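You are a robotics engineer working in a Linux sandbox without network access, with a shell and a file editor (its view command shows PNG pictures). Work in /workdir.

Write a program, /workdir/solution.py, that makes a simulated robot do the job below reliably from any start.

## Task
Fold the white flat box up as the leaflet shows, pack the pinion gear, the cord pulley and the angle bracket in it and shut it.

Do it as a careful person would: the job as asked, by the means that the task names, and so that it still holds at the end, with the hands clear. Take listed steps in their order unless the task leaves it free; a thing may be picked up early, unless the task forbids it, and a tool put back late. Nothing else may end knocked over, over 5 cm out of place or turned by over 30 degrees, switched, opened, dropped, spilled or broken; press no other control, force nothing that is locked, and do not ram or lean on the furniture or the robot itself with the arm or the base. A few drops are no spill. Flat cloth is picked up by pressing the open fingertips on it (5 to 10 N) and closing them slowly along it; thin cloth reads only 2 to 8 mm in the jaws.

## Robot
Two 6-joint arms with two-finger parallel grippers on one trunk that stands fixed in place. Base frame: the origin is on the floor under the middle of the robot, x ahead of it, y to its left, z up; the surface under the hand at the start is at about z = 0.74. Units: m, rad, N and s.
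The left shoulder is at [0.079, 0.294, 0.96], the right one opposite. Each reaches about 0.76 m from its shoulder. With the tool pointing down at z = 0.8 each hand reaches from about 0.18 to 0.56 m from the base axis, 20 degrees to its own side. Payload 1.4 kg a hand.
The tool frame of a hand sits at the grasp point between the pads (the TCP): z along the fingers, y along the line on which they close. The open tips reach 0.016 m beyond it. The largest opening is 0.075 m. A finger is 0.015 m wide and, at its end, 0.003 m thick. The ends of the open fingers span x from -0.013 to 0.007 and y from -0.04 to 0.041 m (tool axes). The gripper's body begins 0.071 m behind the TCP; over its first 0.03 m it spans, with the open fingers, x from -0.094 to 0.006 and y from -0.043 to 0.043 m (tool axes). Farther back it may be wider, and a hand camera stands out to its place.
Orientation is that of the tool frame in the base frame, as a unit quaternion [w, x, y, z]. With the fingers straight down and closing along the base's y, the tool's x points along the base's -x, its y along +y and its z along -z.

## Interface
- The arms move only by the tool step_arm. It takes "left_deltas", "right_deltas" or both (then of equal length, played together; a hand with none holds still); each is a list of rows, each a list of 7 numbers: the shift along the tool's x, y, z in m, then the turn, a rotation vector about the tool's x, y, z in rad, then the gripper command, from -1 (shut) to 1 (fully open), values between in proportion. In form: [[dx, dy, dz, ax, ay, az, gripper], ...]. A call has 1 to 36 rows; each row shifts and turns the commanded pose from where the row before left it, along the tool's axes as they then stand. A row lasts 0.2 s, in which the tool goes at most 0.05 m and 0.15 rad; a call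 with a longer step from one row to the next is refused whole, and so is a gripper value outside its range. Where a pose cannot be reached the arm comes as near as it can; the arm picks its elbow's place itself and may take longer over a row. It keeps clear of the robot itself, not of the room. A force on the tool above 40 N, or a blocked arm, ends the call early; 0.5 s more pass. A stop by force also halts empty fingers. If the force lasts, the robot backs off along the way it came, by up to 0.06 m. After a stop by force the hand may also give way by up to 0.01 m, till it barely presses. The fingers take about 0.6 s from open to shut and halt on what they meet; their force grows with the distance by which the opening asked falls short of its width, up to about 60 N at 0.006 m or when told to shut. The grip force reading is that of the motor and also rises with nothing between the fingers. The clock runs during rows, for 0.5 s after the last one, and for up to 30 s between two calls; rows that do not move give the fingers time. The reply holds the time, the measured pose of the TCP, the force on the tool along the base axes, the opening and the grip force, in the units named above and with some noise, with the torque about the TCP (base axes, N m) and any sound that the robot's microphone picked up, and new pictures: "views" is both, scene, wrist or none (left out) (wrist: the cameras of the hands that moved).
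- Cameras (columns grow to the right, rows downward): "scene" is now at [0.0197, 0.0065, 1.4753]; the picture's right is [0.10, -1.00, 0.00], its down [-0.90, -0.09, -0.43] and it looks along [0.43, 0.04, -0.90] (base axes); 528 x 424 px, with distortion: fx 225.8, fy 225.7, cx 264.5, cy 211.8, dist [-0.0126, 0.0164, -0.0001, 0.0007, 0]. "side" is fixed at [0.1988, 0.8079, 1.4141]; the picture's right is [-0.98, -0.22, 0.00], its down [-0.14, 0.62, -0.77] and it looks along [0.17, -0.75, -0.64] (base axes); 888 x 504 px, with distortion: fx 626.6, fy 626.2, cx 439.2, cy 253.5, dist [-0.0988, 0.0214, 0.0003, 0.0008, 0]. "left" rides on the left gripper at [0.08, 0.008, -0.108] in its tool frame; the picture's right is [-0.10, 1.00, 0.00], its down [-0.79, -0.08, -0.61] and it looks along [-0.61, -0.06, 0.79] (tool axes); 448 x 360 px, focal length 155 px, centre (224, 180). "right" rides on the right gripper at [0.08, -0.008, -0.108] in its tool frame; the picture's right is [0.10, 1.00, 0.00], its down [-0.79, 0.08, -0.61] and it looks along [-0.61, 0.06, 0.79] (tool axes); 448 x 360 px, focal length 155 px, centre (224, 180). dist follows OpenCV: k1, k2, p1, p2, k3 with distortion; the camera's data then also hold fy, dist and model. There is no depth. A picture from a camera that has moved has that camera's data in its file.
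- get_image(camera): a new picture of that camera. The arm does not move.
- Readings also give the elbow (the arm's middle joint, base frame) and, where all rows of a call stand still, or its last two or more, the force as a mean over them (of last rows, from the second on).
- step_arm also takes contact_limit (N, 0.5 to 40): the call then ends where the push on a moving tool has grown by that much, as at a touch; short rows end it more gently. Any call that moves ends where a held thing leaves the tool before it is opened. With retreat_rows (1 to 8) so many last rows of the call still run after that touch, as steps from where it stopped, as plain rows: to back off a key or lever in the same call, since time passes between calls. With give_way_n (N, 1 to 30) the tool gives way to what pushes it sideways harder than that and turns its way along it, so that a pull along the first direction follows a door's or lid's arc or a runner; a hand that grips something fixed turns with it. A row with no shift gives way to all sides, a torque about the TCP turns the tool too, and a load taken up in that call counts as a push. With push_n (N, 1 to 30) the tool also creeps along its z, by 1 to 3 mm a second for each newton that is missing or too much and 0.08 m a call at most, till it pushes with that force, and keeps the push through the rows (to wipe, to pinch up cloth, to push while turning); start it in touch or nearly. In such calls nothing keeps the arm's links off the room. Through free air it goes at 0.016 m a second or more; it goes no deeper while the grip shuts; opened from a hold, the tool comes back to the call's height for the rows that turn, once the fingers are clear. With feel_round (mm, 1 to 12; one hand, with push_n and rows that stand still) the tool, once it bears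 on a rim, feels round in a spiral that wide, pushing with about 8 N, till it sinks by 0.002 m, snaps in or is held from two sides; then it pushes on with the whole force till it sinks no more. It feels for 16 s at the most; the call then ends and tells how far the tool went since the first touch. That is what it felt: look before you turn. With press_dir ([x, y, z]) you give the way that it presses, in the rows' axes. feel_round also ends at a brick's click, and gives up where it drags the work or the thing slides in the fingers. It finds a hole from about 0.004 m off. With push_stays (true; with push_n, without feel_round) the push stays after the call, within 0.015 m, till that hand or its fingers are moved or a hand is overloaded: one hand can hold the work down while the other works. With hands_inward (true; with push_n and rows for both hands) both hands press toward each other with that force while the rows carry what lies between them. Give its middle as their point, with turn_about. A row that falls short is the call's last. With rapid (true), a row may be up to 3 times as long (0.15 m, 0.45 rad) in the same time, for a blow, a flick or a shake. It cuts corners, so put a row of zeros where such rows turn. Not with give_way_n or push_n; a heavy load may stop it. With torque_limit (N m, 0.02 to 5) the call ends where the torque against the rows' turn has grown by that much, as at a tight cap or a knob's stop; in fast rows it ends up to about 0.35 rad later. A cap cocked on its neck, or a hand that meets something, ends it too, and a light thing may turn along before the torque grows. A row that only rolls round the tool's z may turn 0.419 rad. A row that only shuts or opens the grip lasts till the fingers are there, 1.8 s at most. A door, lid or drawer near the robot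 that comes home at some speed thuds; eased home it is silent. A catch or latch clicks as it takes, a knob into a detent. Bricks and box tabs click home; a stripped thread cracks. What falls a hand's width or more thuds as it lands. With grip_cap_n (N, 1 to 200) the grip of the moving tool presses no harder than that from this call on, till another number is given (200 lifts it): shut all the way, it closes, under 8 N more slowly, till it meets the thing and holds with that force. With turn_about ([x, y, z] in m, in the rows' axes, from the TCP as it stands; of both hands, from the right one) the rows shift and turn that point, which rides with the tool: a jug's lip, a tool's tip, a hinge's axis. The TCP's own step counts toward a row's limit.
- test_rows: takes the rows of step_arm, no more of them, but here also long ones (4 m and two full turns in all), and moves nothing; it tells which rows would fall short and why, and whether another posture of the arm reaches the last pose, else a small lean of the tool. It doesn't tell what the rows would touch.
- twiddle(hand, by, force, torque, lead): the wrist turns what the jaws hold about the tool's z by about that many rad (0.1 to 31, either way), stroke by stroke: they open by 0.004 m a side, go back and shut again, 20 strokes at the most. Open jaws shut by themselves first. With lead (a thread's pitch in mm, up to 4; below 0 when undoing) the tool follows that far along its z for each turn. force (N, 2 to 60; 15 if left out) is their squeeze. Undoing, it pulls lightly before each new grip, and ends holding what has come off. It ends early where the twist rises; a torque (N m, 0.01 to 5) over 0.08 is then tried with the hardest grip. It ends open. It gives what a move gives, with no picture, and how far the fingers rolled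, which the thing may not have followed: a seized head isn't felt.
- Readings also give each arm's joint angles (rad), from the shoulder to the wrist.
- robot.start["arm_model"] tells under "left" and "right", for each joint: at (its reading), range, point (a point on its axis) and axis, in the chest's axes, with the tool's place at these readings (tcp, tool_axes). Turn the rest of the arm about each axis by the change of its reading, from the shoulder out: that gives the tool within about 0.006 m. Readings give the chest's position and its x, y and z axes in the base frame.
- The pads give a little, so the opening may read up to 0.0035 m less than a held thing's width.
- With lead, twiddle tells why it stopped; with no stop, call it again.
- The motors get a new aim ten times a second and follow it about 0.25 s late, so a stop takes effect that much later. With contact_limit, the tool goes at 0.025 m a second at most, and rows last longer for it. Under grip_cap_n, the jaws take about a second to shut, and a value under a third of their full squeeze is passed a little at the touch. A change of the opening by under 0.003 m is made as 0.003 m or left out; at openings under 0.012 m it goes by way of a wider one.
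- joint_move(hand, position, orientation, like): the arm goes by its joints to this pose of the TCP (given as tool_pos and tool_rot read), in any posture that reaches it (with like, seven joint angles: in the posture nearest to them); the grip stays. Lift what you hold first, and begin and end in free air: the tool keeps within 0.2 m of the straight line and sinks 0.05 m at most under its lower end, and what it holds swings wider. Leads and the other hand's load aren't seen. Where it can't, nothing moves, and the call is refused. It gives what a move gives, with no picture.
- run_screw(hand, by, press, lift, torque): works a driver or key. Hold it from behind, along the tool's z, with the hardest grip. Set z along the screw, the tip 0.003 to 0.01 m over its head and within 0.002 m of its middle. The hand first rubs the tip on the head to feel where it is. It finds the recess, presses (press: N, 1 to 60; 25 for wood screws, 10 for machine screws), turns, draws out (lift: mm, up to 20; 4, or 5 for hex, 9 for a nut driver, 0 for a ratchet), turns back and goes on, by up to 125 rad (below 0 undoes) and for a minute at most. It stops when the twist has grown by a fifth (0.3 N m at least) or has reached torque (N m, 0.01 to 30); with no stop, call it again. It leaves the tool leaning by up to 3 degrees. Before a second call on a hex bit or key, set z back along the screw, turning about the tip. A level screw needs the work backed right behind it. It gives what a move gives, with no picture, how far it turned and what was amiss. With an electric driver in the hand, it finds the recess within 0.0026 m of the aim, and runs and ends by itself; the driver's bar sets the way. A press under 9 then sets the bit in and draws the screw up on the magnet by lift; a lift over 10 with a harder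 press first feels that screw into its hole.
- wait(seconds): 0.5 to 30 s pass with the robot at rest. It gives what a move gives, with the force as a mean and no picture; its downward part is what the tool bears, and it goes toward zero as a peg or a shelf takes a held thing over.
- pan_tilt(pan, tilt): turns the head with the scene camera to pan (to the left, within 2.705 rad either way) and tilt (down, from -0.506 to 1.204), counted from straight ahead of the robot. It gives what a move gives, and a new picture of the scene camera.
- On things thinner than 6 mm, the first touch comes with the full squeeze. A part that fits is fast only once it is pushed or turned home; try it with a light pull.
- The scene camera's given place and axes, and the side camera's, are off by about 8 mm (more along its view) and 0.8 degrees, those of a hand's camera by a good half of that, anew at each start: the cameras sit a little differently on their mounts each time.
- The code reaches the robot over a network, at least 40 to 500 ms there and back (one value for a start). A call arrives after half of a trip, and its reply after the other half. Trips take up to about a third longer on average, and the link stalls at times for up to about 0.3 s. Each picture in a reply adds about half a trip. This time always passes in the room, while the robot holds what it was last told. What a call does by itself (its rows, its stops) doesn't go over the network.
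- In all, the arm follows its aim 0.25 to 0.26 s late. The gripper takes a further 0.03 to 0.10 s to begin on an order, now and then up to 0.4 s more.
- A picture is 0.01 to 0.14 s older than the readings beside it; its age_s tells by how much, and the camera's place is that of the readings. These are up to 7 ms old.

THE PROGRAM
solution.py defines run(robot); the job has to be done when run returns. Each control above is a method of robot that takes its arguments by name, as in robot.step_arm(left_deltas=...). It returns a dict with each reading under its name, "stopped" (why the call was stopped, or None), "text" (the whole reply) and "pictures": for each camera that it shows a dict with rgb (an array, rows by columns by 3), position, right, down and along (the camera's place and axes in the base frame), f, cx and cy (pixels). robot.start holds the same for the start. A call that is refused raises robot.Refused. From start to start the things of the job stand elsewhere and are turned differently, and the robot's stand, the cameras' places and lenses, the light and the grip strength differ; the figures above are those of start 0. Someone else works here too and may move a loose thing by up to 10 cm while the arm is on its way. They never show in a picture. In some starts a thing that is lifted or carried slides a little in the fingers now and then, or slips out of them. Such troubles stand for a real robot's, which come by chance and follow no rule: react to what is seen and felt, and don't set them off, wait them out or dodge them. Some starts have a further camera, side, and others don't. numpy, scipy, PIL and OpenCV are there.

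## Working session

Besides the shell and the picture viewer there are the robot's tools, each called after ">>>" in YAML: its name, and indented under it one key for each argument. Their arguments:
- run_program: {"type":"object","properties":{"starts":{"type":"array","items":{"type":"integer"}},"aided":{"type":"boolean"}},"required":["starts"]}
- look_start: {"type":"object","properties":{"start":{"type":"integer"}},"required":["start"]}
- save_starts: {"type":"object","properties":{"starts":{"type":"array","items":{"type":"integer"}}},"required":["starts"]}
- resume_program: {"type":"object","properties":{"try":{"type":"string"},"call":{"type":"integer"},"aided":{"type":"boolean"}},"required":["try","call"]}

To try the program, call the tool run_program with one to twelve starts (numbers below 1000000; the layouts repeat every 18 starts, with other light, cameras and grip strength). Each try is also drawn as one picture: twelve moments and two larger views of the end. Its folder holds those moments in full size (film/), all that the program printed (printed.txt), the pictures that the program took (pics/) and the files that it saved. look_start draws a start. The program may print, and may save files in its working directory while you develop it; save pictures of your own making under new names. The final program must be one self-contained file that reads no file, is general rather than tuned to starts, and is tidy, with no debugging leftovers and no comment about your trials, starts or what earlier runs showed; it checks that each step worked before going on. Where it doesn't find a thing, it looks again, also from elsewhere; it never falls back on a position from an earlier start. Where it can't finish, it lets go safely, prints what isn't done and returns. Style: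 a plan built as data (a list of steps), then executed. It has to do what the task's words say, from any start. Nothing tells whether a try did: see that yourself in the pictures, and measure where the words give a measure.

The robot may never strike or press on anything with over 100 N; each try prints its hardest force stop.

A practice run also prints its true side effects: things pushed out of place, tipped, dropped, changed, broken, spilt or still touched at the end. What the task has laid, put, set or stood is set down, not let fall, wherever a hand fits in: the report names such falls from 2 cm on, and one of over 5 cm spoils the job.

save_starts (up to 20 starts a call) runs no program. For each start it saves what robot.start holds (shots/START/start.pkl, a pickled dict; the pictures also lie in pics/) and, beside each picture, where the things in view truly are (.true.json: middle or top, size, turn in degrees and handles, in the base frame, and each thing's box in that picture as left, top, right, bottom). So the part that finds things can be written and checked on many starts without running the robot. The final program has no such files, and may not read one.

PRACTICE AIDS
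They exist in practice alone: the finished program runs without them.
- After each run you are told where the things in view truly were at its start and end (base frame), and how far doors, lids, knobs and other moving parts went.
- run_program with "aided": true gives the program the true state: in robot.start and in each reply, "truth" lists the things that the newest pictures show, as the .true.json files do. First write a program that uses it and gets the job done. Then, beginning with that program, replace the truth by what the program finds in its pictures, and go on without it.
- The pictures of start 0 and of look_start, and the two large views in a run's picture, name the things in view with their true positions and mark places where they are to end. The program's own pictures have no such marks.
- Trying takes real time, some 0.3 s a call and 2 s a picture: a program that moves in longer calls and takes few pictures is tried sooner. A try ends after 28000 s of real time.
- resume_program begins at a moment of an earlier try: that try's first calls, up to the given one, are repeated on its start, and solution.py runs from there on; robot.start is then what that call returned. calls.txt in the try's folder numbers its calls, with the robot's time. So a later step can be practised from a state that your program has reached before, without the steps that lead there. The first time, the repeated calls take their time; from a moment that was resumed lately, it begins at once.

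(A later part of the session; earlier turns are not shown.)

```bash
cd /workdir; cat src/d_eye.py src/e_parts.py
```

```text
# ---------------------------------------------------------------- seeing the box

WORK_AREA = np.array([[0.24, -0.45], [0.60, 0.45]])
Edges = namedtuple('Edges', 'rates offsets weights expected owner')


def pick_up(image, pixels):
    """An image's values at sub-pixel places, given as rows by columns by 2."""
    return cv2.remap(image, np.float32(pixels - 0.5), None, cv2.INTER_LINEAR, borderMode=cv2.BORDER_CONSTANT)


def table_grid(xs, ys, cell):
    x, y = np.meshgrid(np.arange(*xs, cell), np.arange(*ys, cell), indexing='ij')
    return np.stack([x, y, np.full_like(x, TABLE)], -1)


def robot_mask(camera, size, rig):
    """1 where neither arm can be in the picture."""
    mask = np.ones(size, np.float32)
    for arm in rig.arms.values():
        tcp, axes, joints, _ = arm.chain.frames(arm.true_joints())
        pieces = [piece @ axes.T + tcp for piece in hand_pieces(arm.width)]
        if norm(camera.position - tcp) < 0.15:
            pieces = pieces[:4]
        else:
            cube = np.array(block(*[(-0.035, 0.035)] * 3))
            pieces += [np.vstack([a + cube, b + cube]) for a, b in zip(joints, joints[1:])]
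        for piece in pieces:
            piece = piece[camera.depth(piece) > 0.02]
            if len(piece) > 2:
                cv2.fillConvexPoly(mask, cv2.convexHull(np.int32(camera.project(piece))), 0)
    return cv2.erode(mask, np.ones((5, 5)), borderValue=0)


class View:
    """A picture, prepared for telling card from wood.

    pallor is the blue that is left once the wood's share of the red is taken off: it is
    near zero on wood and on cut edges, lit or not, and well above zero on the card's faces.
    """

    def __init__(self, rgb, camera, rig):
        self.rgb, self.camera = np.float32(rgb), camera
        self.free = robot_mask(camera, rgb.shape[:2], rig)
        red, _, blue = cv2.split(self.rgb)
        spots = table_grid(*WORK_AREA.T, 0.01)
        reds, blues, free = pick_up(cv2.merge([red, blue, self.free]), camera.project(spots)).T
        wood = (free > 0.9) & (camera.depth(spots).T > 0.03) & (reds > 60) & (blues < 0.7 * reds)
        self.wood = np.median(blues[wood] / reds[wood]) if wood.sum() > 30 else 0.45
        pallor = (blue - self.wood * red) / (1 - self.wood)
        self.layers = cv2.merge([cv2.GaussianBlur(pallor, (0, 0), 0.5), cv2.GaussianBlur(red, (0, 0), 0.5), self.free])

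    def cardness(self):
        """1 on what is coloured like card, -1 on wood, 0 on the rest."""
        pallor, red, free = cv2.split(self.layers)
        share = pallor / np.maximum(red, 1)
        return free * np.where(share < 0.35, -1.0 * (red > 50), 1.0 * (share < 1.4) * (pallor > 75))


def visible_edges(shape, camera, view):
    """The edge points that a picture should show, as a border against wood or as a dark line."""
    points, outward, normal = shape.edges()
    eye = camera.position
    sight = unit(points - eye)
    across = cross(sight, cross(normal, outward))
    spread = norm(across, axis=1)
    across = unit(across) * np.where(dot(across, outward) < 0, -1, 1)[:, None]
    pixels = camera.project(points)
    keep = (camera.depth(points) > 0.04) & (spread > 0.25) & (pick_up(view.free, pixels[None])[0] > 0.9)
    points, outward, normal, sight, across, pixels, spread, owner, creased = (
        a[keep] for a in (points, outward, normal, sight, across, pixels, spread, BLANK.owner, BLANK.creased))
    step = camera.project(points + MM * across) - pixels
    scale = norm(step, axis=1)
    face = np.where(creased, HALF_CARD, -HALF_CARD * dot(normal, across) * np.sign(dot(normal, sight)))
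    probes = [points + (k * (abs(face) + gap / scale) * MM)[:, None] * across for k, gap in ((0, 0), (-1, 2), (1, 1), (1, 4))]
    here, inside, *outside = shape.first_hit(eye, np.vstack(probes)).reshape(4, -1)
    outside = np.minimum(*outside)
    ground = camera.through(points, TABLE)[:, :2]
    on_wood = np.isinf(outside) & (abs(ground - WORK_AREA.mean(0)) < np.ptp(WORK_AREA, axis=0) / 2 + 0.03).all(1)
    shown = (here > -0.003) & np.isfinite(inside)
    border = shown & on_wood
    line = shown & ~on_wood & ~creased & (outside > 0.008) & (face * scale < -0.3)
    keep = border | line
    points = points + (face * border * MM)[:, None] * across
    weight = np.minimum(1, 4 * scale * spread / 3) * np.where(creased, 0.5, 1)
    return [a[keep] for a in (points, across, step / scale[:, None], scale, border, weight, owner)]


def edge_offsets(view, pixels, directions, border, reach):
    """How far along each direction the nearest good edge of the expected kind lies; nan for none."""
    along = np.arange(-math.ceil(reach.max()) - 3.5, math.ceil(reach.max()) + 3.6, 0.5)
    pallor, red, free = cv2.split(pick_up(view.layers, pixels[:, None] + along[:, None] * directions[:, None]))

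    def at(layer, shift):
        return layer[:, 7 + shift:layer.shape[1] - 7 + shift]

    inner, outer = at(pallor, -4), at(pallor, 4)
    fall = at(pallor, -1) - at(pallor, 1)
    is_border = ((inner > 0.5 * at(red, -4)) & (inner < 1.5 * at(red, -4)) & (inner > 35)
                 & (outer < 0.55 * inner) & (at(pallor, 6) < 0.5 * at(red, 6)) & (fall > 0.13 * inner))
    banks = np.minimum(np.maximum(at(pallor, -3), at(pallor, -6)), np.maximum(at(pallor, 3), at(pallor, 6)))
    floor = (at(pallor, -1) + at(pallor, 0) + at(pallor, 1)) / 3
    is_line = (banks > 35) & (floor < 0.75 * banks)
    signal = np.where(border[:, None], fall, -floor)
    before, peak, after = signal[:, :-2], signal[:, 1:-1], signal[:, 2:]
    good = (np.where(border[:, None], is_border, is_line) & (at(free, -5) * at(free, 5) > 0.9))[:, 1:-1]
    offsets = along[8:-8] + 0.25 * (before - after) / np.minimum(before - 2 * peak + after, -1e-6)
    offsets[~(good & (peak >= before) & (peak > after)) | (abs(offsets) > reach[:, None])] = np.inf
    nearest = offsets[np.arange(len(offsets)), abs(offsets).argmin(1)]
    return np.where(np.isinf(nearest), np.nan, nearest)


def fingertip(rgb, guess):
    """The pixel of an open finger's very end, or None."""
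    left, top = int(guess[0]) - 16, int(guess[1]) - 14
    patch = cv2.resize(np.float32(rgb[top:top + 36, left:left + 32].max(2)), None, fx=4, fy=4,
                       interpolation=cv2.INTER_CUBIC)
    dark, ground = np.percentile(patch[-24:], 15), np.median(patch[:16])
    for _ in range(2):
        labels = cv2.connectedComponents(np.uint8(patch < (dark + ground) / 2))[1]
        if not labels[-1].any() or ground < dark + 30:
            return None
        rows, columns = np.nonzero(labels == np.bincount(labels[-1][labels[-1] > 0]).argmax())
        end, columns = rows.min(), columns[rows < rows.min() + 8]
        if end < 12 or np.ptp(columns) > 28:
            return None
        middle = int(columns.mean())
        ground = np.median(patch[end - 12:end - 6, max(0, middle - 8):middle + 8])
    return np.array([left + (columns.mean() + 0.5) / 4, top + end / 4])


class Tracker:
    """A Kalman filter over the box's pose and angles and the errors of the arms and cameras.

    The last seven values belong to one picture alone: a small shift and turn of its
    camera, and how far its blur moves the borders outward.
    """
    SLOTS = {'left': slice(0, 18), 'right': slice(18, 36), 'scene': slice(36, 42)}
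    POSE, BOX, PICTURE = slice(42, 45), slice(42, 59), slice(59, 66)
    ARM_DOUBT = np.r_[[0.02, 0.035, 0.035], [0.045] * 3, [0.006, 0.004, 0.007], [0.01] * 3, np.radians([0.01, 0.04, 0.05, 0.3, 0.5, 0.01])]

    def __init__(self, rig):
        self.rig = rig
        self.state = np.zeros(66)
        self.doubt = np.diag(np.r_[self.ARM_DOUBT, self.ARM_DOUBT, [0.008] * 3, [0.012] * 3,
                                   0.03, 0.03, 5, [0.2] * len(HINGES), [1] * 7] ** 2)
        for hand in HANDS:
            self.trust_readings(hand)

    def trust_readings(self, hand):
        """A hand may be turned by degrees from its reading, but its tips are off by millimetres only."""
        arm = self.rig.arms[hand]
        joints, _ = arm.solve(Aim([0.33, -0.17 * SIGN[hand], TABLE], about_z(SQUARE) @ upright()))
        rates = arm.chain.jacobian(joints)[:3]
        rates, miss = np.c_[rates, np.zeros((3, 6)), rates * arm.chain.weight(joints)], -rates @ arm.slack(joints)
        self.measure(self.SLOTS[hand], rates, miss, 0.004)

    @property
    def pose(self):
        return self.state[self.POSE].copy()

    @staticmethod
    def slot(hinge):
        return Tracker.POSE.stop + HINGES.index(hinge)

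    def angle(self, hinge):
        return self.state[self.slot(hinge)]

    def spread(self, hinge):
        return math.sqrt(self.doubt[self.slot(hinge), self.slot(hinge)])

    def shape(self, state=None):
        values = (self.state if state is None else state)[self.BOX]
        return Shape(values[:3], dict(zip(HINGES, values[3:])))

    def forget(self, slots, values, spreads):
        self.state[slots], self.doubt[slots, :], self.doubt[:, slots] = values, 0, 0
        self.doubt[slots, slots] = np.square(spreads)

    def expect(self, angles, spread):
        """Hinges have been worked, and should now stand at about these angles."""
        self.forget([self.slot(hinge) for hinge in angles], list(angles.values()), spread)

    def expect_at(self, pose, spread=0.008):
        self.forget(np.r_[self.POSE], pose, [spread, spread, 500 * spread])

    def loosen(self, shift):
        """The box may have slid by about this much."""
        slots = np.r_[self.POSE]
        self.doubt[slots, slots] += np.square([shift, shift, 400 * shift])

    def adopt(self, state, doubt):
        self.state, self.doubt = state, (doubt + doubt.T) / 2
        for hand, arm in self.rig.arms.items():
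            (tcp, axes) = arm.chain.pose(arm.wanted + arm.slack(arm.wanted))
            arm.errors = state[self.SLOTS[hand]].copy()
            new_tcp, new_axes = arm.chain.pose(arm.wanted + arm.slack(arm.wanted))
            shift = new_tcp - tcp + (new_axes - axes) @ arm.aim.spot
            arm.aim = arm.aim.moved(shift, axes=new_axes @ axes.T @ arm.aim.axes)

    def measure(self, slots, rates, misses, noise):
        full = np.zeros((len(misses), len(self.state)))
        full[:, slots] = rates
        gain = self.doubt @ full.T @ np.linalg.inv(full @ self.doubt @ full.T + noise ** 2 * np.eye(len(misses)))
        self.adopt(self.state + gain @ misses, self.doubt - gain @ full @ self.doubt)

    def feel(self, hand, height):
        """A fingertip bears on something of this height; returns whether it is about there."""
        arm = self.rig.arms[hand]
        miss = TABLE + height - arm.true_place()[2]
        if abs(miss) < 0.007:
            self.drift(hand)
            self.measure(self.SLOTS[hand], arm.rates(arm.aim.spot)[2:3], [miss], 0.0006)
        return abs(miss) < 0.007

    def drift(self, hand):
        """Leaves room for those errors of an arm that change with its posture."""
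        slots = np.r_[self.SLOTS[hand]][:6]
        self.doubt[slots, slots] += np.radians([0.02, 0.04, 0.04, 0.08, 0.08, 0.05]) ** 2

    def sight_fingertips(self, hand, view):
        """Ties a hand's camera to its open fingertips."""
        def seen_from(errors):
            spot, turn = MOUNT[hand]
            return Camera(view.camera.lens, spot + errors[6:9], rotation(errors[9:12]) @ turn).project(tips).ravel()

        tips, errors = np.array([[5, -39.1, 16.5], [5, 39.1, 16.5]]) * MM, self.rig.arms[hand].errors
        guess = seen_from(errors)
        rates = np.array([seen_from(errors + step) - guess for step in 1e-5 * np.eye(18)]).T / 1e-5
        found = [fingertip(view.rgb, pixel) for pixel in guess.reshape(2, 2)]
        if all(pixel is not None for pixel in found):
            misses, slots = np.ravel(found) - guess, self.SLOTS[hand]
            if misses @ np.linalg.solve(rates @ self.doubt[slots, slots] @ rates.T + 0.4 * np.eye(4), misses) < 25:
                self.measure(slots, rates, misses, 0.45)

    def camera(self, name, picture):
        lens = {key: picture[key] for key in ('f', 'fy', 'cx', 'cy', 'dist') if key in picture}
        if name in HANDS:
            return self.rig.arms[name].camera(lens)
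        given = Camera(lens, np.array(picture['position']), squared_up([picture[k] for k in ('right', 'down', 'along')]))
        return given.nudged(self.state[self.SLOTS[name]]), np.eye(6)

    def view(self, name):
        picture = self.rig.call('get_image', camera=name)['pictures'][name]
        return View(picture['rgb'], self.camera(name, picture)[0], self.rig), picture

    def follow(self, name, view, picture, unsure=(), needed=0.55):
        """Fits the box to a picture; returns False, and learns nothing, if it is not there."""
        strain = 1
        if name in HANDS:
            self.drift(name)
            strain += norm(self.rig.arms[name].load()[3:]) / 0.4
        wobble = [0.0006 * strain] * 3 + [0.003 * strain] * 3 if name in HANDS else [0.0005] * 6
        self.forget(np.r_[self.PICTURE], 0, wobble + [0.25])
        fit = Fit(self, name, view, *self.camera(name, picture))
        state, doubt = fit.best(unsure)
        self.agreement = fit.agreement(state)
        if self.agreement[0] < 15 or self.agreement[0] < needed * self.agreement[1]:
            return False
        view.camera = fit.camera_for(state)
        self.adopt(state, doubt)
        return True

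    def candidates(self, view, yaws, near, radius):
        """The likeliest poses of the box within a radius of a place, from a top view of the table."""
        cell, half = 0.004, 75
        ground = table_grid(*((c - radius - half * cell, c + radius + half * cell) for c in near), cell)
        seen = pick_up(np.float32(view.cardness()), view.camera.project(ground))
        state, found = self.state.copy(), []
        for yaw in yaws:
            state[self.POSE] = *near, yaw
            stencil = np.zeros((2 * half + 1, 2 * half + 1), np.uint8)
            for outline in self.shape(state).outlines():
                shadow = (view.camera.through(outline, TABLE)[:, :2] - near) / cell + half
                cv2.fillPoly(stencil, [np.int32(shadow[:, ::-1] * 8)], 1, shift=3)
            stencil = 3.0 * stencil - 2.0 * cv2.dilate(stencil, np.ones((11, 11)))
            scores = cv2.matchTemplate(seen, np.float32(stencil), cv2.TM_CCORR)
            i, j = np.unravel_index(scores.argmax(), scores.shape)
            found.append((scores[i, j], *ground[i + half, j + half, :2], yaw))
        poses = []
        for _, *pose in sorted(found, reverse=True):
            if all(abs(wrap(pose[2] - other[2])) > 15 for other in poses):
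                poses.append(pose)
        return poses[:4]

    def locate(self, name, view, picture, yaws, near, radius):
        """Looks for the box afresh; returns whether it was found."""
        known, best, most = (self.state.copy(), self.doubt.copy()), None, 0
        for pose in self.candidates(view, yaws, np.array(near), radius):
            self.expect_at(pose)
            if self.follow(name, copy.copy(view), picture, needed=0.7) and self.agreement[0] > most:
                best, most = (self.state, self.doubt), self.agreement[0]
            self.adopt(known[0].copy(), known[1])
        self.adopt(*(best or known))
        return best is not None


class Fit:
    """The fit of the tracker's state to the card's edges in one picture."""

    def __init__(self, tracker, name, view, camera, camera_rates):
        self.tracker, self.view, self.camera = tracker, view, camera
        self.prior, self.doubt = tracker.state.copy(), tracker.doubt
        self.knowledge = np.linalg.inv(self.doubt)
        self.camera_rates = np.zeros((6, len(self.prior)))
        self.camera_rates[:, tracker.SLOTS[name]] = camera_rates
        self.camera_rates[:, -7:-1] = np.eye(6)
        self.noise = 1.0 if name in HANDS else 0.6

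    def camera_for(self, state):
        return self.camera.nudged(self.camera_rates @ (state - self.prior))

    def edges(self, state, reach):
        """The edges found within reach (px) of where a state puts them, and how they move with it."""
        shape, camera = self.tracker.shape(state), self.camera_for(state)
        points, across, directions, scale, border, weights, owner = visible_edges(shape, camera, self.view)
        if not len(points):
            return Edges(np.zeros((0, len(state))), *np.zeros((4, 0)))
        rates = -np.c_[across, cross(points - camera.position, across)] @ self.camera_rates
        rates[:, Tracker.BOX] = shape.rates(points, owner, across)
        rates *= (scale / MM)[:, None]
        rates[:, -1] = border
        reach = np.minimum(reach, 1.5 + 3 * np.sqrt(dot(rates @ self.doubt, rates)))
        pixels = camera.project(points) + state[-1] * border[:, None] * directions
        offsets = edge_offsets(self.view, pixels, directions, border, reach)
        found = points + across * (np.nan_to_num(offsets) / scale * MM)[:, None]
        offsets[~border & shape.in_slot(camera.through(found, TABLE + 0.002))] = np.nan
        return Edges(rates, offsets, weights, border, owner)

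    def settle(self, state, reaches):
        """Moves a state onto the edges, looking less and less far for them."""
        for reach in reaches:
            edges = self.edges(state, reach)
            found = np.isfinite(edges.offsets)
            rates, offsets, step = edges.rates[found], edges.offsets[found], np.zeros(len(state))
            for tolerance in np.maximum(0.6 * self.noise, reach / np.array([2, 4, 6, 8])):
                weights = edges.weights[found] / (1 + ((offsets - rates @ step) / tolerance) ** 2)
                weights /= max(self.noise, reach / 5) ** 2
                knowledge = self.knowledge + rates.T @ (weights[:, None] * rates)
                step = np.linalg.solve(knowledge, rates.T @ (weights * offsets) + self.knowledge @ (self.prior - state))
            state = state + step
        return state, np.linalg.inv(knowledge)

    def agreement(self, state):
        """How much of the expected border is found, and how much is expected."""
        edges = self.edges(state, 1.5)
        return (edges.weights * edges.expected) @ np.isfinite(edges.offsets), edges.weights @ edges.expected

    def score(self, state, reach=1.5):
        edges = self.edges(state, reach)
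        support = np.nan_to_num(1.4 - 0.5 * (edges.offsets / reach) ** 2) - 0.4
        return edges.weights @ support - (state - self.prior) @ self.knowledge @ (state - self.prior) / 2

    def best(self, unsure):
        """The best state and its doubt; the unsure hinges are tried through their whole range."""
        state, _ = self.settle(self.prior, (24, 12, 6, 3))
        for hinge in unsure:
            slot = self.tracker.slot(hinge)
            span = min(2.5 * self.tracker.spread(hinge), 110)
            trials = np.tile(state, (2 * int(span / 5) + 2, 1))
            trials[1:, slot] = self.prior[slot] + 5 * np.arange(-int(span / 5), int(span / 5) + 1)
            state, _ = self.settle(max(trials, key=lambda trial: self.score(trial, 3)), (4,))
        return self.settle(state, (3, 2))


# ---------------------------------------------------------------- seeing the parts

Part = namedtuple('Part', 'coloured pieces width is_round')
Sighting = namedtuple('Sighting', 'x y yaw match')


def disc(radius, height):
    return [(radius * cos(a), radius * sin(a), z) for a in range(0, 360, 20) for z in (0, height)]


PARTS = {
    'pinion gear': Part(lambda r, g, b: (r > 1.58 * g) & (b < 0.65 * g) & (r > 60),
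                        [disc(20, 12), disc(10, 22)], 0.039, True),
    'cord pulley': Part(lambda r, g, b: (b > 1.2 * g) & (r > 1.15 * g) & (b > 35), [disc(19, 20)], 0.037, True),
    'angle bracket': Part(lambda r, g, b: (r < 0.78 * g) & (b < 0.9 * g) & (g > 35),
                          [block((-21, 21), (-14, 14), (0, 4)), block((-21, -17), (-14, 14), (0, 22)),
                           block((-17,), (-2, 2), (4, 20)) + block((15,), (-2, 2), (4,))], 0.0275, False)}


def middle_of(mask):
    moments = cv2.moments(mask, True)
    return np.array([moments['m10'], moments['m01']]) / max(moments['m00'], 1) + 0.5


def fit_part(part, view, patch, corner, zoom):
    """Lays the part's outline over a patch of its colour, trying each way it may be turned."""
    camera = view.camera
    size = patch.shape[::-1]
    free = cv2.warpAffine(view.free, np.c_[zoom * np.eye(2), -zoom * corner], size) > 0.5
    patch = patch * free

    def below(mask):
        return camera.on_level(corner + middle_of(mask) / zoom, TABLE + 0.01)[0, :2]

    def outline(x, y, yaw):
        origin, axes = box_frame((x, y, yaw))
        canvas = np.zeros_like(patch)
        for piece in part.pieces:
            pixels = (camera.project(np.array(piece) * MM @ axes.T + origin) - corner) * zoom - 0.5
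            cv2.fillConvexPoly(canvas, cv2.convexHull(np.int32(pixels * 4)), 1, shift=2)
        return canvas * free

    def tried(yaw):
        place = below(patch)
        for _ in range(2):
            drawn = outline(*place, yaw)
            place = place + (below(patch) - below(drawn)) * drawn.any()
        drawn = outline(*place, yaw)
        return Sighting(*place, yaw, (drawn & patch).sum() / max((drawn | patch).sum(), 1))

    if part.is_round:
        return tried(0)
    rough = max(map(tried, range(-180, 180, 12)), key=lambda seen: seen.match)
    return max(map(tried, rough.yaw + np.arange(-8, 9, 2)), key=lambda seen: seen.match)


def find_part(name, view):
    """Where a picture shows a part on the table or in the box; None if it does not."""
    part, camera, zoom, best = PARTS[name], view.camera, 3, None
    mask = np.uint8(part.coloured(*cv2.split(view.rgb)) & (view.free > 0))
    _, _, boxes, middles = cv2.connectedComponentsWithStats(cv2.morphologyEx(mask, cv2.MORPH_CLOSE, np.ones((3, 3))))
    for (left, top, wide, high, area), middle in zip(boxes[1:], middles[1:]):
        place = camera.on_level(middle, TABLE + 0.01)[0]
        across = 0.04 * camera.lens['f'] / max(camera.depth(place), 0.01)
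        if not (0.1 < place[0] < 0.75 and abs(place[1]) < 0.6 and max(0.12 * across ** 2, 12) < area < 3 * across ** 2):
            continue
        margin = int(across / 2) + 3
        corner = np.maximum([left - margin, top - margin], 0)
        close = view.rgb[corner[1]:top + high + margin, corner[0]:left + wide + margin]
        patch = np.uint8(part.coloured(*cv2.split(cv2.resize(close, None, fx=zoom, fy=zoom))))
        patch = cv2.morphologyEx(patch, cv2.MORPH_OPEN, np.ones((3, 3)))
        if part.is_round and patch.any():
            cv2.fillConvexPoly(patch, cv2.convexHull(cv2.findNonZero(patch)), 1)
        seen = fit_part(part, view, patch, corner, zoom) if patch.any() else None
        if seen and seen.match > (best.match if best else 0.35):
            best = seen
    return best
```

```bash
cd /workdir; cat dev/skills.py
```

```text
sin=lambda d:np.sin(np.radians(d)); cos=lambda d:np.cos(np.radians(d))
AHEAD=Rz(-90)
class Job(Rig):
    def sync(s):
        t=s.T['white flat box']; s.box=np.array([*t['centre'][:2],t['yaw']])
    def frame(s,box=None):
        x,y,yaw=s.box if box is None else box; return np.array([x,y,TABLE]),Rz(yaw)
    def at(s,h,p,R,finger=0,grip=None,force=(0,0,0),span=None,off=None,box=None,**k):
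        """aim given in the box frame (mm) for the right hand, mirrored for the left; finger: 0 between the tips, 1 or -1 the tip on the tool's +y or -y side"""
        O,B=s.frame(box); M=np.diag([SIGN[h],1,1.]); m=np.diag([1,SIGN[h],1.])
        off=TIP+[0,finger*(grip if span is None else span)/2 if finger else 0,0] if off is None else np.array(off)
        return Aim(O+B@M@np.array(p)*1e-3,B@M@R@m,m@off,grip,B@M@np.array(force,float),**k)
    def where(s,h,off=None):
        O,B=s.frame(); return np.round(1e3*B.T@(s.arm[h].point(off)-O)*[SIGN[h],1,1],1)
    def home(s,h): return Aim([.3,-.29*SIGN[h],.93],AHEAD@hand(),free=True)
    def rise(s,h,z=.075):
        a=s.arm[h].aim; return a.moved(UP*max(0,TABLE+z-a.p[2]),force=(0,0,0),free=False)
    def over(s,h,a,z=.075):
        return [s.rise(h,z),a.moved(UP*max(0,TABLE+z-a.p[2]),force=(0,0,0),free=True),a.but(force=(0,0,0))]
    def away(s,*hs): s.move(v=.03,**{h:[s.rise(h),s.home(h)] for h in hs})
    def rep(s,tag,hs,*names):
        t=s.T['white flat box']; hs=[hs] if isinstance(hs,str) else hs
        print(f'{s.n:3d} {tag}',*[f"{h[0]}{s.where(h)} F{np.round(s.frame()[1].T@s.arm[h].force()*[SIGN[h],1,1],1)} w{s.arm[h].width*1e3:.1f} g{s.arm[h].squeeze:.0f}" for h in hs],
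              *[f"{n}={s.T[n]['now']:.0f}{'' if s.T[n]['at']==s.n else '?'}" for n in names if n in s.T],f"box{np.round(np.array(t['centre'])*1e3).astype(int)} {t['yaw']:.0f} t{t['tilt']}")
    def snap(s,cam,tag,hs,*names):
        s.pic(cam,cam[0] if cam!='scene' else 'c'); s.rep(tag,hs,*names)
    def calib_all(s):
        for h in H:
            obs=[]
            for p,R in (((20,30,113),hand(30)),((75,30,76),hand(0,35)),((50,0,75),hand(80,0,-20)),((30,40,64),hand(20,0,5)),((60,20,74),hand(10,15,-10))):
                s.move(hold=2,**{h:s.at(h,p,R,grip=OPEN,free=True,box=(.34,0,-90)),OTHER[h]:s.home(OTHER[h])}); c=s.pic(h,'cal'+h[0]); f=fit_cam(c,s.box)
                if f and f['n']>60: obs.append((c,f)); cost=calibrate(s.arm[h],obs)
            print(h,len(obs),round(cost,1),np.degrees(s.arm[h].x[:6]))
    def follow(s,hs,tol=.003,n=3,most=7):
        for i in range(n):
            e={h:(s.arm[h].aim.p-s.arm[h].point())*[1,1,0] for h in hs}
            if max(map(np.linalg.norm,e.values()))<tol: break
            P={}
            for h in hs:
                a=s.arm[h].aim; f=a.force+170*e[h]; f[:2]*=min(1,most/np.linalg.norm(f[:2])); P[h]=a.but(force=f,free=False)
            s.move(touch=True,**P)
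    def drag(s,goal):
        goal=np.array(goal,float); spot=lambda h,box,z=3,**k:s.at(h,(105,0,z),Rz((-90-box[2])*SIGN[h])@hand(0,20),grip=0,box=box,**k)
        s.move(**{h:s.over(h,spot(h,s.box,12)) for h in H}); s.move(touch=True,**{h:spot(h,s.box,force=(0,0,-7)) for h in H})
        way={}
        for h in H:
            s.arm[h].touched(.003); A=[spot(h,s.box+(goal-s.box)*t,force=(0,0,-4)) for t in np.linspace(0,1,5)]; d=A[-1].p-A[0].p; d/=np.linalg.norm(d)+.003
            way[h]=[a.but(force=a.force+2.2*d) for a in A]
        s.move(v=.014,touch=True,**way); s.rep('drag',H); s.follow(H); s.rep('drag',H)
        s.move(touch=True,hold=0,**{h:[s.arm[h].aim.but(force=(0,0,-3)),s.rise(h),s.home(h)] for h in H})
    def bite(s,h,u,a0,w):
        n=h+' side'; at=lambda lean,grip,span,N,z=3:s.at(h,(u,-30,z),hand(0,lean),FI,grip,(0,0,-N),span)
        g0=(86.5+37.5*cos(a0)-u)*1e-3; g=min(OPEN,g0+.011); lean=np.degrees(.003/g0)+.7 if a0<5 else 0
        s.move(touch=True,**{h:s.over(h,at(lean,g,g,0,9),.04)+[at(lean,g,g,20)]}); s.arm[h].touched(.003); s.rep('press',h)
        s.move(touch=True,cap=18,hold=3,**{h:at(lean,0,g0,20)})
        s.move(touch=True,w=w,hold=0,**{h:at(-33,0,g0-.006,20)}); s.rep('lifted',h,n); g=min(OPEN,g0+.008)
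        s.move(touch=True,cap=200,w=.12,**{h:[at(-33,g,g,8),at(-15,g,g,0,35)]}); s.snap(h,'rest',h,n); s.sync()
    def lift_side(s,h):
        for i in range(4):
            a=s.T[h+' side']['now']
            if a<5: s.bite(h,74,0,.12)
            elif a<13: s.bite(h,55,a,.055)
    def stand_side(s,h,trials=((4,0),)):
        o=OTHER[h]; n=h+' side'; N=(n,h+' front ear'); a0=s.T[n]['now']; R=hand(10,38)
        def arc(a,f,gap=0):
            p=max(38,min(a,64)); w=np.array([cos(a),0,sin(a)]); t=np.array([-sin(a),0,cos(a)]); x=np.array([cos(max(a,38)),0,sin(max(a,38))])
            return s.at(h,np.array([86.5,0,1.4])+37.5*w-1.5*t-9*x+[gap,0,0],hand(0,90-p),-FI,.028,f*t)
        s.move(touch=True,**{o:s.over(o,s.press(o,(18,0),0,R).moved(.008*UP))+[s.press(o,(18,0),20,R)],h:s.over(h,arc(a0,0,18),.04)}); s.arm[o].touched(.003); s.snap(h,'ready',h,*N); s.sync()
        held=s.arm[o].aim; lean=lambda a:held.but(force=held.force-.45*a.force*[1,1,0],free=False)
        for way in ([arc(a0,0,2),arc(a0+8,2.5),arc(max(a0+15,42),4.6),arc(60,5.4),arc(78,5.5),arc(95,5.5)],):
            s.move(touch=True,v=.012,**{h:way,o:[lean(a) for a in way]}); s.rep('push',h,*N)
        for hard,secs in trials:
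            way=[arc(95,5),arc(112,5.6),arc(130,5.6),arc(141,6),arc(143,6).but(force=arc(143,6).force-hard*UP)]
            s.move(touch=True,v=.012,**{h:way,o:[lean(a) for a in way]}); s.snap(h,f'push {hard}',h,*N)
            if secs: s.note(s.rb.wait(seconds=secs)); s.snap(h,f'held {secs}',h,*N)
            way=[arc(135,4),arc(115,1),arc(90,0),arc(76,0)]
            s.move(touch=True,**{h:way,o:[lean(a) for a in way]}); s.snap(h,'stood',h,*N)
        s.move(**{h:way[-1].moved(.04*UP)}); s.away(*H); s.sync()
    def press(s,h,p,N,R=None,push=(0,0)):
        return s.at(h,(*p,3),hand(20,25) if R is None else R,grip=0,force=(*push,-N))
    def on(s,h,name,ang,p,R,*a,**k):
        """aim given on the flat blank (for the right half), carried along with a panel"""
        Q,t=panel(name,ang); return s.at(h,Q@np.array([*p,0.][:3])+t,Q@R,*a,**k)
    def upto(s,h,aims):
        A=s.arm[h]; q=A.qd
        for i,a in enumerate(aims):
            q,m=A.solve(a,q)
            if m<.05: return aims[:i]
        return aims
    def ear(s,h,end,mid=80):
        e=f"{'back' if end>0 else 'front'} ear"; n=f'{h} {e}'; a0=s.T[n]['now']; s1=s.T[h+' side']['now']; s0=min(s1,mid-1); first=a0
        R=axes((-cos(12),end*sin(12),0),(0,end,0))
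        at=lambda a,g,side=mid,u=104.5:s.on(h,'right '+e,{'right side':side,'right '+e:a},(u,end*86.5),R,0,g)
        come=lambda u:at(a0,.03+(first-a0)*3e-4,s1,104.5).but(R=at(first,0,s0).R).moved(UP*(u-104.5)*1e-3)
        while s.arm[h].solve(come(150))[1]<.06 and first<50: first+=2
        print('to',first)
        s.move(**{h:[s.rise(h),come(150).but(free=True),come(104.5)]}); s.rep('round',h,n)
        s.move(touch=True,hold=2,**{h:[come(104.5).but(grip=.012),at(first,0,s0),None]}); s.rep('shut',h,n)
        way=s.upto(h,[at(a,0) for a in [*np.linspace(first,120,5)[1:],*range(122,152,2)]]); print('to',120+2*(len(way)-4))
        s.move(touch=True,w=.135,hold=2,**{h:way[:4]+way[-1:]}); s.note(s.rb.wait(seconds=10)); s.pic('scene','c'); s.rep('turned',h,n,h+' side')
        s.move(touch=True,w=.13,**{h:[at(120,0),at(103,0,86),at(90,0,91),at(90,.022,91),None,at(90,.022,91,150)]}); s.snap(h,'ear',h,n,h+' side'); s.sync()
    def ears(s,h):
        o=OTHER[h]; s.move(touch=True,**{o:s.over(o,s.press(o,(55,140),0,hand(10,35)).moved(.008*UP))+[s.press(o,(55,140),10,hand(10,35))]}); s.sync()
        s.ear(h,1); s.ear(h,-1); s.away(*H); s.sync()
    def raw(s,*a,**k): return s.at('right',*a,**k)
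    def rep2(s,tag,*names):
        t=s.T['white flat box']; O,B=s.frame()
        print(f'{s.n:3d} {tag}',*[f"{h[0]}{np.round(1e3*B.T@(s.arm[h].point()-O)).astype(int)} F{np.round(B.T@s.arm[h].force()).astype(int)} w{s.arm[h].width*1e3:.1f} g{s.arm[h].squeeze:.0f}" for h in H if s.arm[h].aim.p[2]<.92],
              *[f"{''.join(w[0] for w in n.split())}={s.T[n]['now']:.0f}{'' if s.T[n]['at']==s.n else '?'}" for n in names if n in s.T],f"box{np.round(np.array(t['centre'])*1e3).astype(int)} {t['yaw']:.0f} t{t['tilt']}")
    def take(s,h,name):
        t=s.T[name]; x,y=t['centre'][:2]; az=np.degrees(np.arctan2(y+.3*SIGN[h],x-.06))
        face=az if name!='angle bracket' else (t['yaw']-az+90)%180-90+az
        a=Aim([x,y,TABLE+.003],Rz(face)@AHEAD@hand(),grip=OPEN)
        s.move(**{h:s.over(h,a)}); s.grip(h,0,20); print(name,round(s.arm[h].width*1e3,1)); return face
    def put(s,h,x,y,face,z=.003):
        a=Aim([x,y,TABLE+z],Rz(face)@AHEAD@hand(),grip=0); g=s.arm[h].width+.016
        s.move(touch=True,**{h:s.over(h,a.moved(.01*UP))+[a.but(force=(0,0,-3))]}); s.move(touch=True,cap=200,**{h:[a.but(grip=g),None,a.moved(.075*UP,grip=g)]})
    def turn_box(s,goal):
        h='right'; a0=s.T['right side']['now']; R=axes((-cos(25),sin(25),0),(0,1,0)); goal=np.array(goal,float)
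        at=lambda g,u=106,box=None,N=0:s.on(h,'right side',{'right side':91},(u,15),R,0,g,(0,0,-N),box=box)
        mid=lambda b:b[:2]+(Rz(b[2])@[0,.052,0])[:2]
        def way(t):
            yaw=s.box[2]+(goal[2]-s.box[2])*t; m=mid(s.box)+(mid(goal)-mid(s.box))*t-[.015*np.sin(np.pi*t)*abs(goal[2]-s.box[2])/90,0]
            return np.r_[m-(Rz(yaw)@[0,.052,0])[:2],yaw]
        s.move(**{h:[s.rise(h),at(.032,150).but(free=True),at(.032)]}); s.move(touch=True,hold=2,**{h:[at(.012),at(0),None]})
        s.move(touch=True,w=.1,hold=2,**{h:[at(0,box=way(t)) for t in np.linspace(0,1,7)[1:]]})
        s.move(touch=True,**{h:[at(.025,box=goal),None,at(.025,150,goal)]}); s.snap(h,'turned',h,'right side'); s.sync()
    def hold(s,N=18,p=(-8,30),lean=-33):
        o='left'; a=s.raw((*p,3),hand(-90,lean),grip=0,force=(0,0,-N)); s.move(touch=True,**{o:s.over(o,a.moved(.008*UP))+[a]}); s.arm[o].touched(.003); s.sync()
    def tipped(s,a,pivot,deg,box=None):
        """an aim carried round a line along u through pivot (v, z in mm); positive lifts what lies behind it"""
        O,B=s.frame(box); c=O+B@np.array([0,*pivot])*1e-3; Q=rv(B[:,0]*np.radians(deg)); return a.but(p=c+Q@(a.p-c),R=Q@a.R,free=False)
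    def under_front(s):
        h,o='right','left'; a0=s.T['left side']['now']; R=axes((-cos(25),-sin(25),0),(0,-1,0))
        at=lambda g,u=106:s.on(o,'right side',{'right side':91},(u,25),R,0,g)
        low=lambda v,z=4,g=.042:s.raw((-48,v,z),hand(-90,52),-FI,g)
        s.move(**{o:[s.rise(o),at(.032,150).but(free=True),at(.032)],h:s.over(h,low(-156,12),.05)}); s.move(touch=True,hold=2,**{o:[at(.012),at(0),None]})
        s.move(touch=True,**{o:s.tipped(at(0),(244,0),-3.6),h:low(-156)}); s.pic(h,'r'); s.rep2('tilted','front wall')
        s.move(touch=True,v=.015,**{h:low(-125)}); s.rep2('under','front wall')
        rest=lambda *a:s.tipped(at(*a),(244,0),-1.8)
        s.move(touch=True,**{o:[rest(0),rest(.025),None,rest(.025,160)],h:[None,None,None,low(-125,4,.022)]}); s.pic(h,'r'); s.rep2('rests','front wall')
    def raise_front(s):
        h,o='right','left'; N=('front wall','wall top','inner wall'); B=s.frame()[1]; U=-48
        d=lambda a:np.array([0,-cos(a),sin(a)]); n=lambda a:np.array([0,sin(a),cos(a)])
        def arc(a,f):
            p=max(38,min(a,55))
            return s.raw(np.array([U,-100,1.4])+40*d(a)-1.5*n(a)-11*d(max(a,38)),hand(-90,90-p),-FI,.018 if a<40 else .012,f*n(a))
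        s.hold(23,(3,-78),-42); held=s.arm[o].aim; lean=lambda a:held.but(force=held.force-.15*a.force*[1,1,0],free=False); s.rep2('held',*N); k=1
        for part in (((20,3),(42,5.4)),((60,6.6),(75,6.8)),((90,6.8),(102,6.8))):
            way=[arc(a,k*f) for a,f in part]; s.move(touch=True,v=.012,**{h:way,o:[lean(a) for a in way]}); s.pic(o,o[0]); s.rep2(f'A{part[-1][0]} k{k:.2f}',*N)
            k*=1+np.clip(150*(way[-1].p-s.arm[h].point())@B@n(part[-1][0])/part[-1][1],-.15,.15)
        s.note(s.rb.wait(seconds=6)); R=axes((0,1,0),(1,0,0))
        at=lambda a,b,g=0,f=0,v=-121,u=U:s.on(h,'inner wall',{'front wall':a,'wall top':b},(u,v),R,0,g,f*n(a))
        s.move(touch=True,v=.015,hold=2,**{h:[arc(85,3.5),arc(64,.5),at(0,66,.014),at(0,66),None],o:held.but(free=False)}); s.rep2('pinched',*N)
        s.move(**{o:[held.but(force=(0,0,0),free=False),held.moved(B@[0,.04,.05],force=(0,0,0),free=False)]}); s.hold(20,(-8,32),-35); way=s.upto(h,[at(a,66-a/8,0,min(3,a/8)) for a in range(8,53,4)]); print('to',4+4*len(way))
        s.move(touch=True,w=.1,hold=5,**{h:way[:-1:4]+way[-1:]}); s.pic(o,'l'); s.rep2('lifted',*N)
        s.move(touch=True,w=.12,**{h:[at(27,62),at(27,62,.028),None,at(27,62,.028,0,-160)]}); s.pic(h,h[0]); s.rep2('rest',*N); s.sync()
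        if s.T['front wall']['now']<15 or s.T['wall top']['now']<35: raise Trouble('front')
    def roll_front(s):
        h,o='right','left'; N=('front wall','wall top','inner wall','left front ear','left side'); B=s.frame()[1]; a0=s.T[N[0]]['now']
        n=lambda a:np.array([0,sin(a),cos(a)])
        def near(a,f,g=.064,back=0,lean=50,r=32):
            out=1.5+8*np.tan(np.radians(max(0,40-a)))
            return s.raw(np.array([-5,-62.5-r*cos(a),1.4+r*sin(a)])-out*n(a)+back*np.array([0,-sin(50),cos(50)]),hand(-90,lean),-FI,g,f*n(a))
        far=lambda v,z,lean,g,fv,fz:s.raw((-5,v,z),hand(-90,lean),FI,g*1e-3,(0,fv,fz))
        s.move(**{h:[s.rise(h,.1),near(a0-10,0,back=50).but(free=True)]})
        held=s.arm[o].aim; lean=lambda f:held.but(force=held.force+B@[0,-f,0]); k=1
        for part in (((a0-10,0),(a0+5,1.5),(45,4.2),(58,5.5)),((74,6.3),(85,6.5))):
            way=[near(a,k*f,r=min(32,39-a/8)) for a,f in part]; s.move(touch=True,v=.012,**{h:way,o:[lean(.4*f*sin(a)) for a,f in part]}); s.pic(o,o[0]); s.rep2(f'up{part[-1][0]} k{k:.2f}',*N)
            k*=1+np.clip(150*(way[-1].p-s.arm[h].point())@B@n(part[-1][0])/part[-1][1],-.2,.2)
        step=lambda z,tilt,g,fv,fz:s.raw((-5,-63.5,z),hand(-90,tilt),-FI,g*1e-3,(0,fv,fz))
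        if not s.move(touch=True,v=.012,**{h:[step(27,55,50,6.2*k,0),step(27,55,37,5.5*k,0)]}): raise Trouble('cut')
        s.rep2('narrow',*N)
        for x in ((28,38,34,1.5,-7),(28,25,31,-1.5,-12),(26,8,29,-1,-11),(22,0,26,0,-9),(20,0,17,0,-6),(20,0,6,0,-5)):
            s.insist(v=.012,hold=2,**{h:step(*x),o:held.but(free=False)}); s.pic(o,o[0]); s.rep2(f'roll{x}',*N)
        s.mark('pinched'); s.lock_front()
    def lock_front(s):
        h,o='right','left'; N=('front wall','wall top','inner wall','left front ear','left side'); B=s.frame()[1]; u,v,z=s.where(h); L=40.4-z; held=s.arm[o].aim
        pry=lambda t,g:s.raw((u,v,40.4),hand(-90,-t),grip=g,force=(0,0,-12),off=TIP+[0,-FI*g/2,-L*1e-3])
        s.insist(**{o:[held.but(force=(0,0,0)),held.moved(B@[0,.03,.05],force=(0,0,0)),held.moved(B@[0,.09,.05],force=(0,0,0))]})
        for t in (8,16,24):
            g=(7.5+L*sin(t))/cos(t); s.insist(hold=2,**{h:pry(t,g*1e-3)}); s.pic(o,o[0]); s.rep2(f'pry{t} {g:.1f}',*N)
        s.mark('pried'); a=pry(24,g*1e-3+.012); b=pry(5,.026).but(force=(0,0,0)).moved(B@[0,-.004,0])
        s.move(touch=True,**{h:[a,None,b,b.moved(.05*UP)]}); s.pic(h,h[0]); s.rep2('free',*N)
    def seat(s):
        h='right'; a=s.raw((0,-59,41),hand(0),grip=0)
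        s.move(touch=True,**{h:s.over(h,a.moved(.006*UP),.08)+[a.but(force=(0,0,-22))]}); s.pic(h,'r'); s.rep2('seated','front wall','wall top','inner wall'); s.move(touch=True,**{h:s.rise(h,.09)}); s.pic(h,'r'); s.rep2('free','front wall','wall top','inner wall'); s.sync()
    def shift(s,h,name,f,pitch,p,face,z):
        t=s.T[name]; x,y=t['centre'][:2]; f=f if name!='angle bracket' else (t['yaw']-f+90)%180-90+f; pose=lambda x,y,z,f:Aim([x,y,TABLE+z],Rz(f)@AHEAD@hand(0,0,pitch),grip=OPEN)
        a=pose(x,y,.003,f).moved(-Rz(f)@[.008*np.tan(np.radians(pitch)),0,0])
        s.move(**{h:[s.rise(h,.09),a.moved(.05*UP,free=True)]}); s.pic(h,'p'); s.move(**{h:a}); print(name,s.grip(h,0,20)); s.move(**{h:s.rise(h,.07)}); s.pic(h,'p')
        a=pose(*p[:2],z,face).but(grip=0); g=s.arm[h].width+.012
        s.move(touch=True,**{h:s.over(h,a.moved(.01*UP))+[a.but(force=(0,0,-3))]}); s.move(touch=True,cap=200,**{h:[a.but(grip=g),None,a.moved(.075*UP,grip=g)]})
        s.pic(h,'p'); print(name,s.T[name]['centre'],np.round(p,3))
    def pack(s,h,name,u,face):
        O,B=s.frame(); s.shift(h,name,face/2,0,O+B@[u*1e-3,.008,0],face,.006)
    def lid(s,e,**more):
        b=max(0,min(e-9,89)) if e>95 or not s.raised else min(e,55+(e-55)*.7); return {'back wall':b,'lid':e-b,**{k.replace('_',' '):v for k,v in more.items()}}
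    raised=False
    def roll(s,g,z=19,N=0,tilt=0,box=None,h='left'):
        """the jaws round the rolled front"""
        return s.tipped(s.at(h,(58,-59.3,z),hand(90,0,-42),0,g,(0,0,-N),box=box),(-64,0),tilt,box)
    def clasp(s,h='left'):
        s.move(**{h:[s.rise(h,.09),s.roll(.032,62,h=h).but(free=True),s.roll(.032,h=h)]}); s.move(touch=True,hold=2,**{h:[s.roll(.018,h=h),s.roll(0,h=h),s.roll(0,N=3,h=h)]})
    def unclasp(s,h='left',home=True): s.move(touch=True,**{h:[s.roll(0,h=h),s.roll(.028,h=h),None,s.roll(.028,70,h=h)]+[s.home(h)]*home})
    def spade(s,h,e,f=0,out=0,down=0):
        t=np.clip((e-10)/70,0,1); be=95-35*t; Q,p=panel('lid',s.lid(e)); R=Q@Ry(-30+15*t)@axes((-sin(be),-cos(be),0),(-cos(be),sin(be),0))
        return s.at(h,Q@[109+out,152+30*t,-down]+p,R,grip=.044,force=f*Q[:,2],off=TIP+[0,-.022,-.017])
    def raise_back(s):
        h,o='right','left'; N=('back wall','lid','right lid wing'); s.raised=False; spade=lambda *a:s.spade(h,*a)
        s.clasp(); low=lambda out:spade(0,0,out,-15)
        s.move(touch=True,w=.06,**{o:s.roll(0,N=2,tilt=11),h:s.over(h,low(40),.06)}); s.pic(h,'r'); s.rep2('tilted',*N)
        if s.T['white flat box']['tilt']<5: raise Trouble('tilt')
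        s.move(touch=True,**{h:low(0)}); s.move(touch=True,**{o:s.roll(0,N=8,tilt=-2),h:spade(22,1.5)}); s.pic(h,'r'); s.rep2('level',*N)
        s.move(touch=True,hold=3,**{h:[spade(e,2) for e in (40,60,80,95,112)]}); s.note(s.rb.wait(seconds=8)); s.pic(h,'r'); s.rep2(f'up',*N)
        s.raised=True; s.mark('up'); s.fold_wing(h,100,25)
    def wing(s,h,e,w,g=0,back=0):
        R=axes((-sin(56),-cos(56),0),(-cos(56),sin(56),0)); return s.on(h,'right lid wing',s.lid(e,right_lid_wing=w),np.array([94,182,0])-back*R[:,2],R,0,g)
    def fold_wing(s,h,e,w):
        N=('back wall','lid',h+' lid wing')
        s.move(touch=True,hold=2,**{h:[s.wing(h,e,w,.03),s.wing(h,e,w,.012),s.wing(h,e,w),None]}); s.rep2('wing pinched',*N)
        s.move(touch=True,w=.12,hold=3,**{h:[s.wing(h,a,b) for a,b in (((e+70)/2,55),(70,85),(61,112))]}); s.pic('scene','c'); s.rep2('wing turned',*N)
        s.move(touch=True,w=.12,**{h:[s.wing(h,62,85),s.wing(h,62,62),s.wing(h,62,62,.03),None,s.wing(h,62,62,.03,45)]}); s.pic(h,h[0]); s.rep2('wing rest',*N); s.sync()
    def rest(s):
        s.pic('scene','c'); s.sync(); O,B=s.frame(); l=s.T['lid']['now']; p=B.T@(s.T['lid']['centre']-O)*1e3
        def off(b): Q,t=panel('lid',{'back wall':b,'lid':l}); return np.linalg.norm(Q@[0,158,0]+t-p)
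        b=min(range(95),key=off); print('   rest',b,l,round(off(b),1),s.T['lid']['at']==s.n); s.bend=l; return b+l
    def flap(s):
        h,o='right','left'; N=('back wall','lid','lid flap','right lid wing'); be=54; R=axes([-cos(be),-sin(be),0],[-sin(be),cos(be),0]); e=s.rest(); b0=s.box.copy(); b1=np.array([.385,.07,-88])
        at=lambda e,f,g=0,back=0,t=0:s.on(h,'lid flap',s.lid(e,lid_flap=f),np.array([-3,228,0])-back*R[:,2],R,0,g,box=b0+(b1-b0)*t)
        held=lambda t:s.roll(0,N=3,box=b0+(b1-b0)*t)
        f0=next(f for f in range(0,61,5) if min(s.arm[h].solve(at(e,f,0,b))[1] for b in (0,35))>.08); print('to',f0)
        s.move(**{h:[s.rise(h,.2),at(e,f0,.05,35).but(free=True)]}); s.pic(h,'r'); s.move(**{h:at(e,f0,.05)}); s.move(touch=True,hold=2,**{h:[at(e,f0,.015),at(e,f0),None]}); s.rep2('flap pinched',*N)
        way=((.85*e,65,.3),(.7*e,100,.7),(32,130,1),(23,151,1))
        s.move(touch=True,w=.12,**{h:[at(a,f,t=t) for a,f,t in way],o:[held(t) for a,f,t in way]}); s.note(s.rb.wait(seconds=10)); s.pic('scene','c'); s.rep2('held',*N)
        way=((38,122,1),(48,100,.6),(52,89,.3))
        s.move(touch=True,w=.12,**{h:[at(a,f,t=t) for a,f,t in way]+[at(52,89,.03,0,.3),None,at(52,89,.03,34,.3),at(52,89,.03,34,.3).moved([0,-.08,.03])],o:[held(t) for a,f,t in way]}); s.pic(h,'r'); s.rep2('rest',*N); s.sync()
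    def fence(s,N=0,back=0,z=40.4,v=-60,g=0):
        return s.raw((42,v,z),hand(90,-18,-32),grip=g,force=(0,back,-N),off=TIP+[0,FI*(.0015+g/2),0])
    def left_wing(s):
        h='left'; s.unclasp(); s.rest(); s.clasp('right'); e=s.rest(); N=('back wall','lid','left lid wing')
        s.move(**{h:[s.rise(h,.15),s.spade(h,e,0,45,14).but(free=True)]}); s.pic(h,'l'); s.move(touch=True,**{h:[s.spade(h,e,0,0,14)]+[s.spade(h,a,f) for a,f in ((e+12,.6),(72,1.2),(90,1.8))]}); s.pic(h,'l'); s.rep2('up',*N)
        s.fold_wing(h,85,25)
    def push(s,e,f,out=4,u=58):
        Q,t=panel('lid',s.lid(e)); return s.at('left',Q@[u,np.interp(e,[50,100],[172,192]),-out]+t,hand(0,np.interp(e,[80,140],[55,36]),np.interp(e,[40,100],[-12,0])),grip=0,force=f*Q[:,2])
    def close(s):
        h,o='left','right'; N=('back wall','lid','lid flap','left lid wing','right lid wing','left side'); push=s.push
        s.move(touch=True,hold=2,right=s.roll(0,N=3,box=CLOSING,h=o)); s.box=np.array(CLOSING); s.unclasp(o,False); e0=s.rest(); s.move(right=[s.fence(z=65),s.fence(z=46)],left=[push(e0,0,26,135).but(free=True),push(e0,0,26)]); s.settle(o); s.pic(o,'r'); s.sync()
        s.move(touch=True,right=[s.fence(2,z=40),s.fence(10,1),s.fence(17,3)]); s.pic(o,'r'); s.rep2('held',*N)
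        way=[push(e0+12,.6,14),push(75,1.2,9),push(95,1.8),push(110,2.2),push(122,2.3),push(135,2.5)]
        s.move(touch=True,**{h:way,o:[s.fence(17,b) for b in (3.5,4.5,5.5,5.5,5.5,4.5)]}); s.pic(o,'r'); s.rep2('up',*N); s.sync(); s.shut()
    def shut(s):
        h,o='left','right'; N=('back wall','lid','lid flap','left lid wing','right lid wing','left side'); push=s.push; held=s.arm[o].aim.but(force=(2.5,0,-17))
        for part in (((148,2.8),),((158,3.5),),((165,4.5),),((172,6),),((180,9),),((180,18),)):
            s.insist(v=.015,hold=2,**{h:[push(*x) for x in part],o:held}); s.pic(o,'r'); s.rep2(f'lid{part[-1]}',*N)
            if s.T['lid flap']['now']<78: raise Trouble('flap')
        s.insist(**{o:[held.but(force=(0,0,0)),held.moved([0,-.04,.04],force=(0,0,0))]}); s.pic(o,'r'); s.rep2('alone',*N)
        s.note(s.rb.wait(seconds=8)); s.insist(**{h:[push(180,0),s.rise(h,.12)]}); s.pic(o,'r'); s.rep2('free',*N)
FI=1 if (hand()@[0,1,0])[0]<0 else -1
PLACE=(.352,0,-90); FACING=(.36,0,-90)
SIDEWAYS=(.37,-.03,0)
CLOSING=(.38,0,-90)
```

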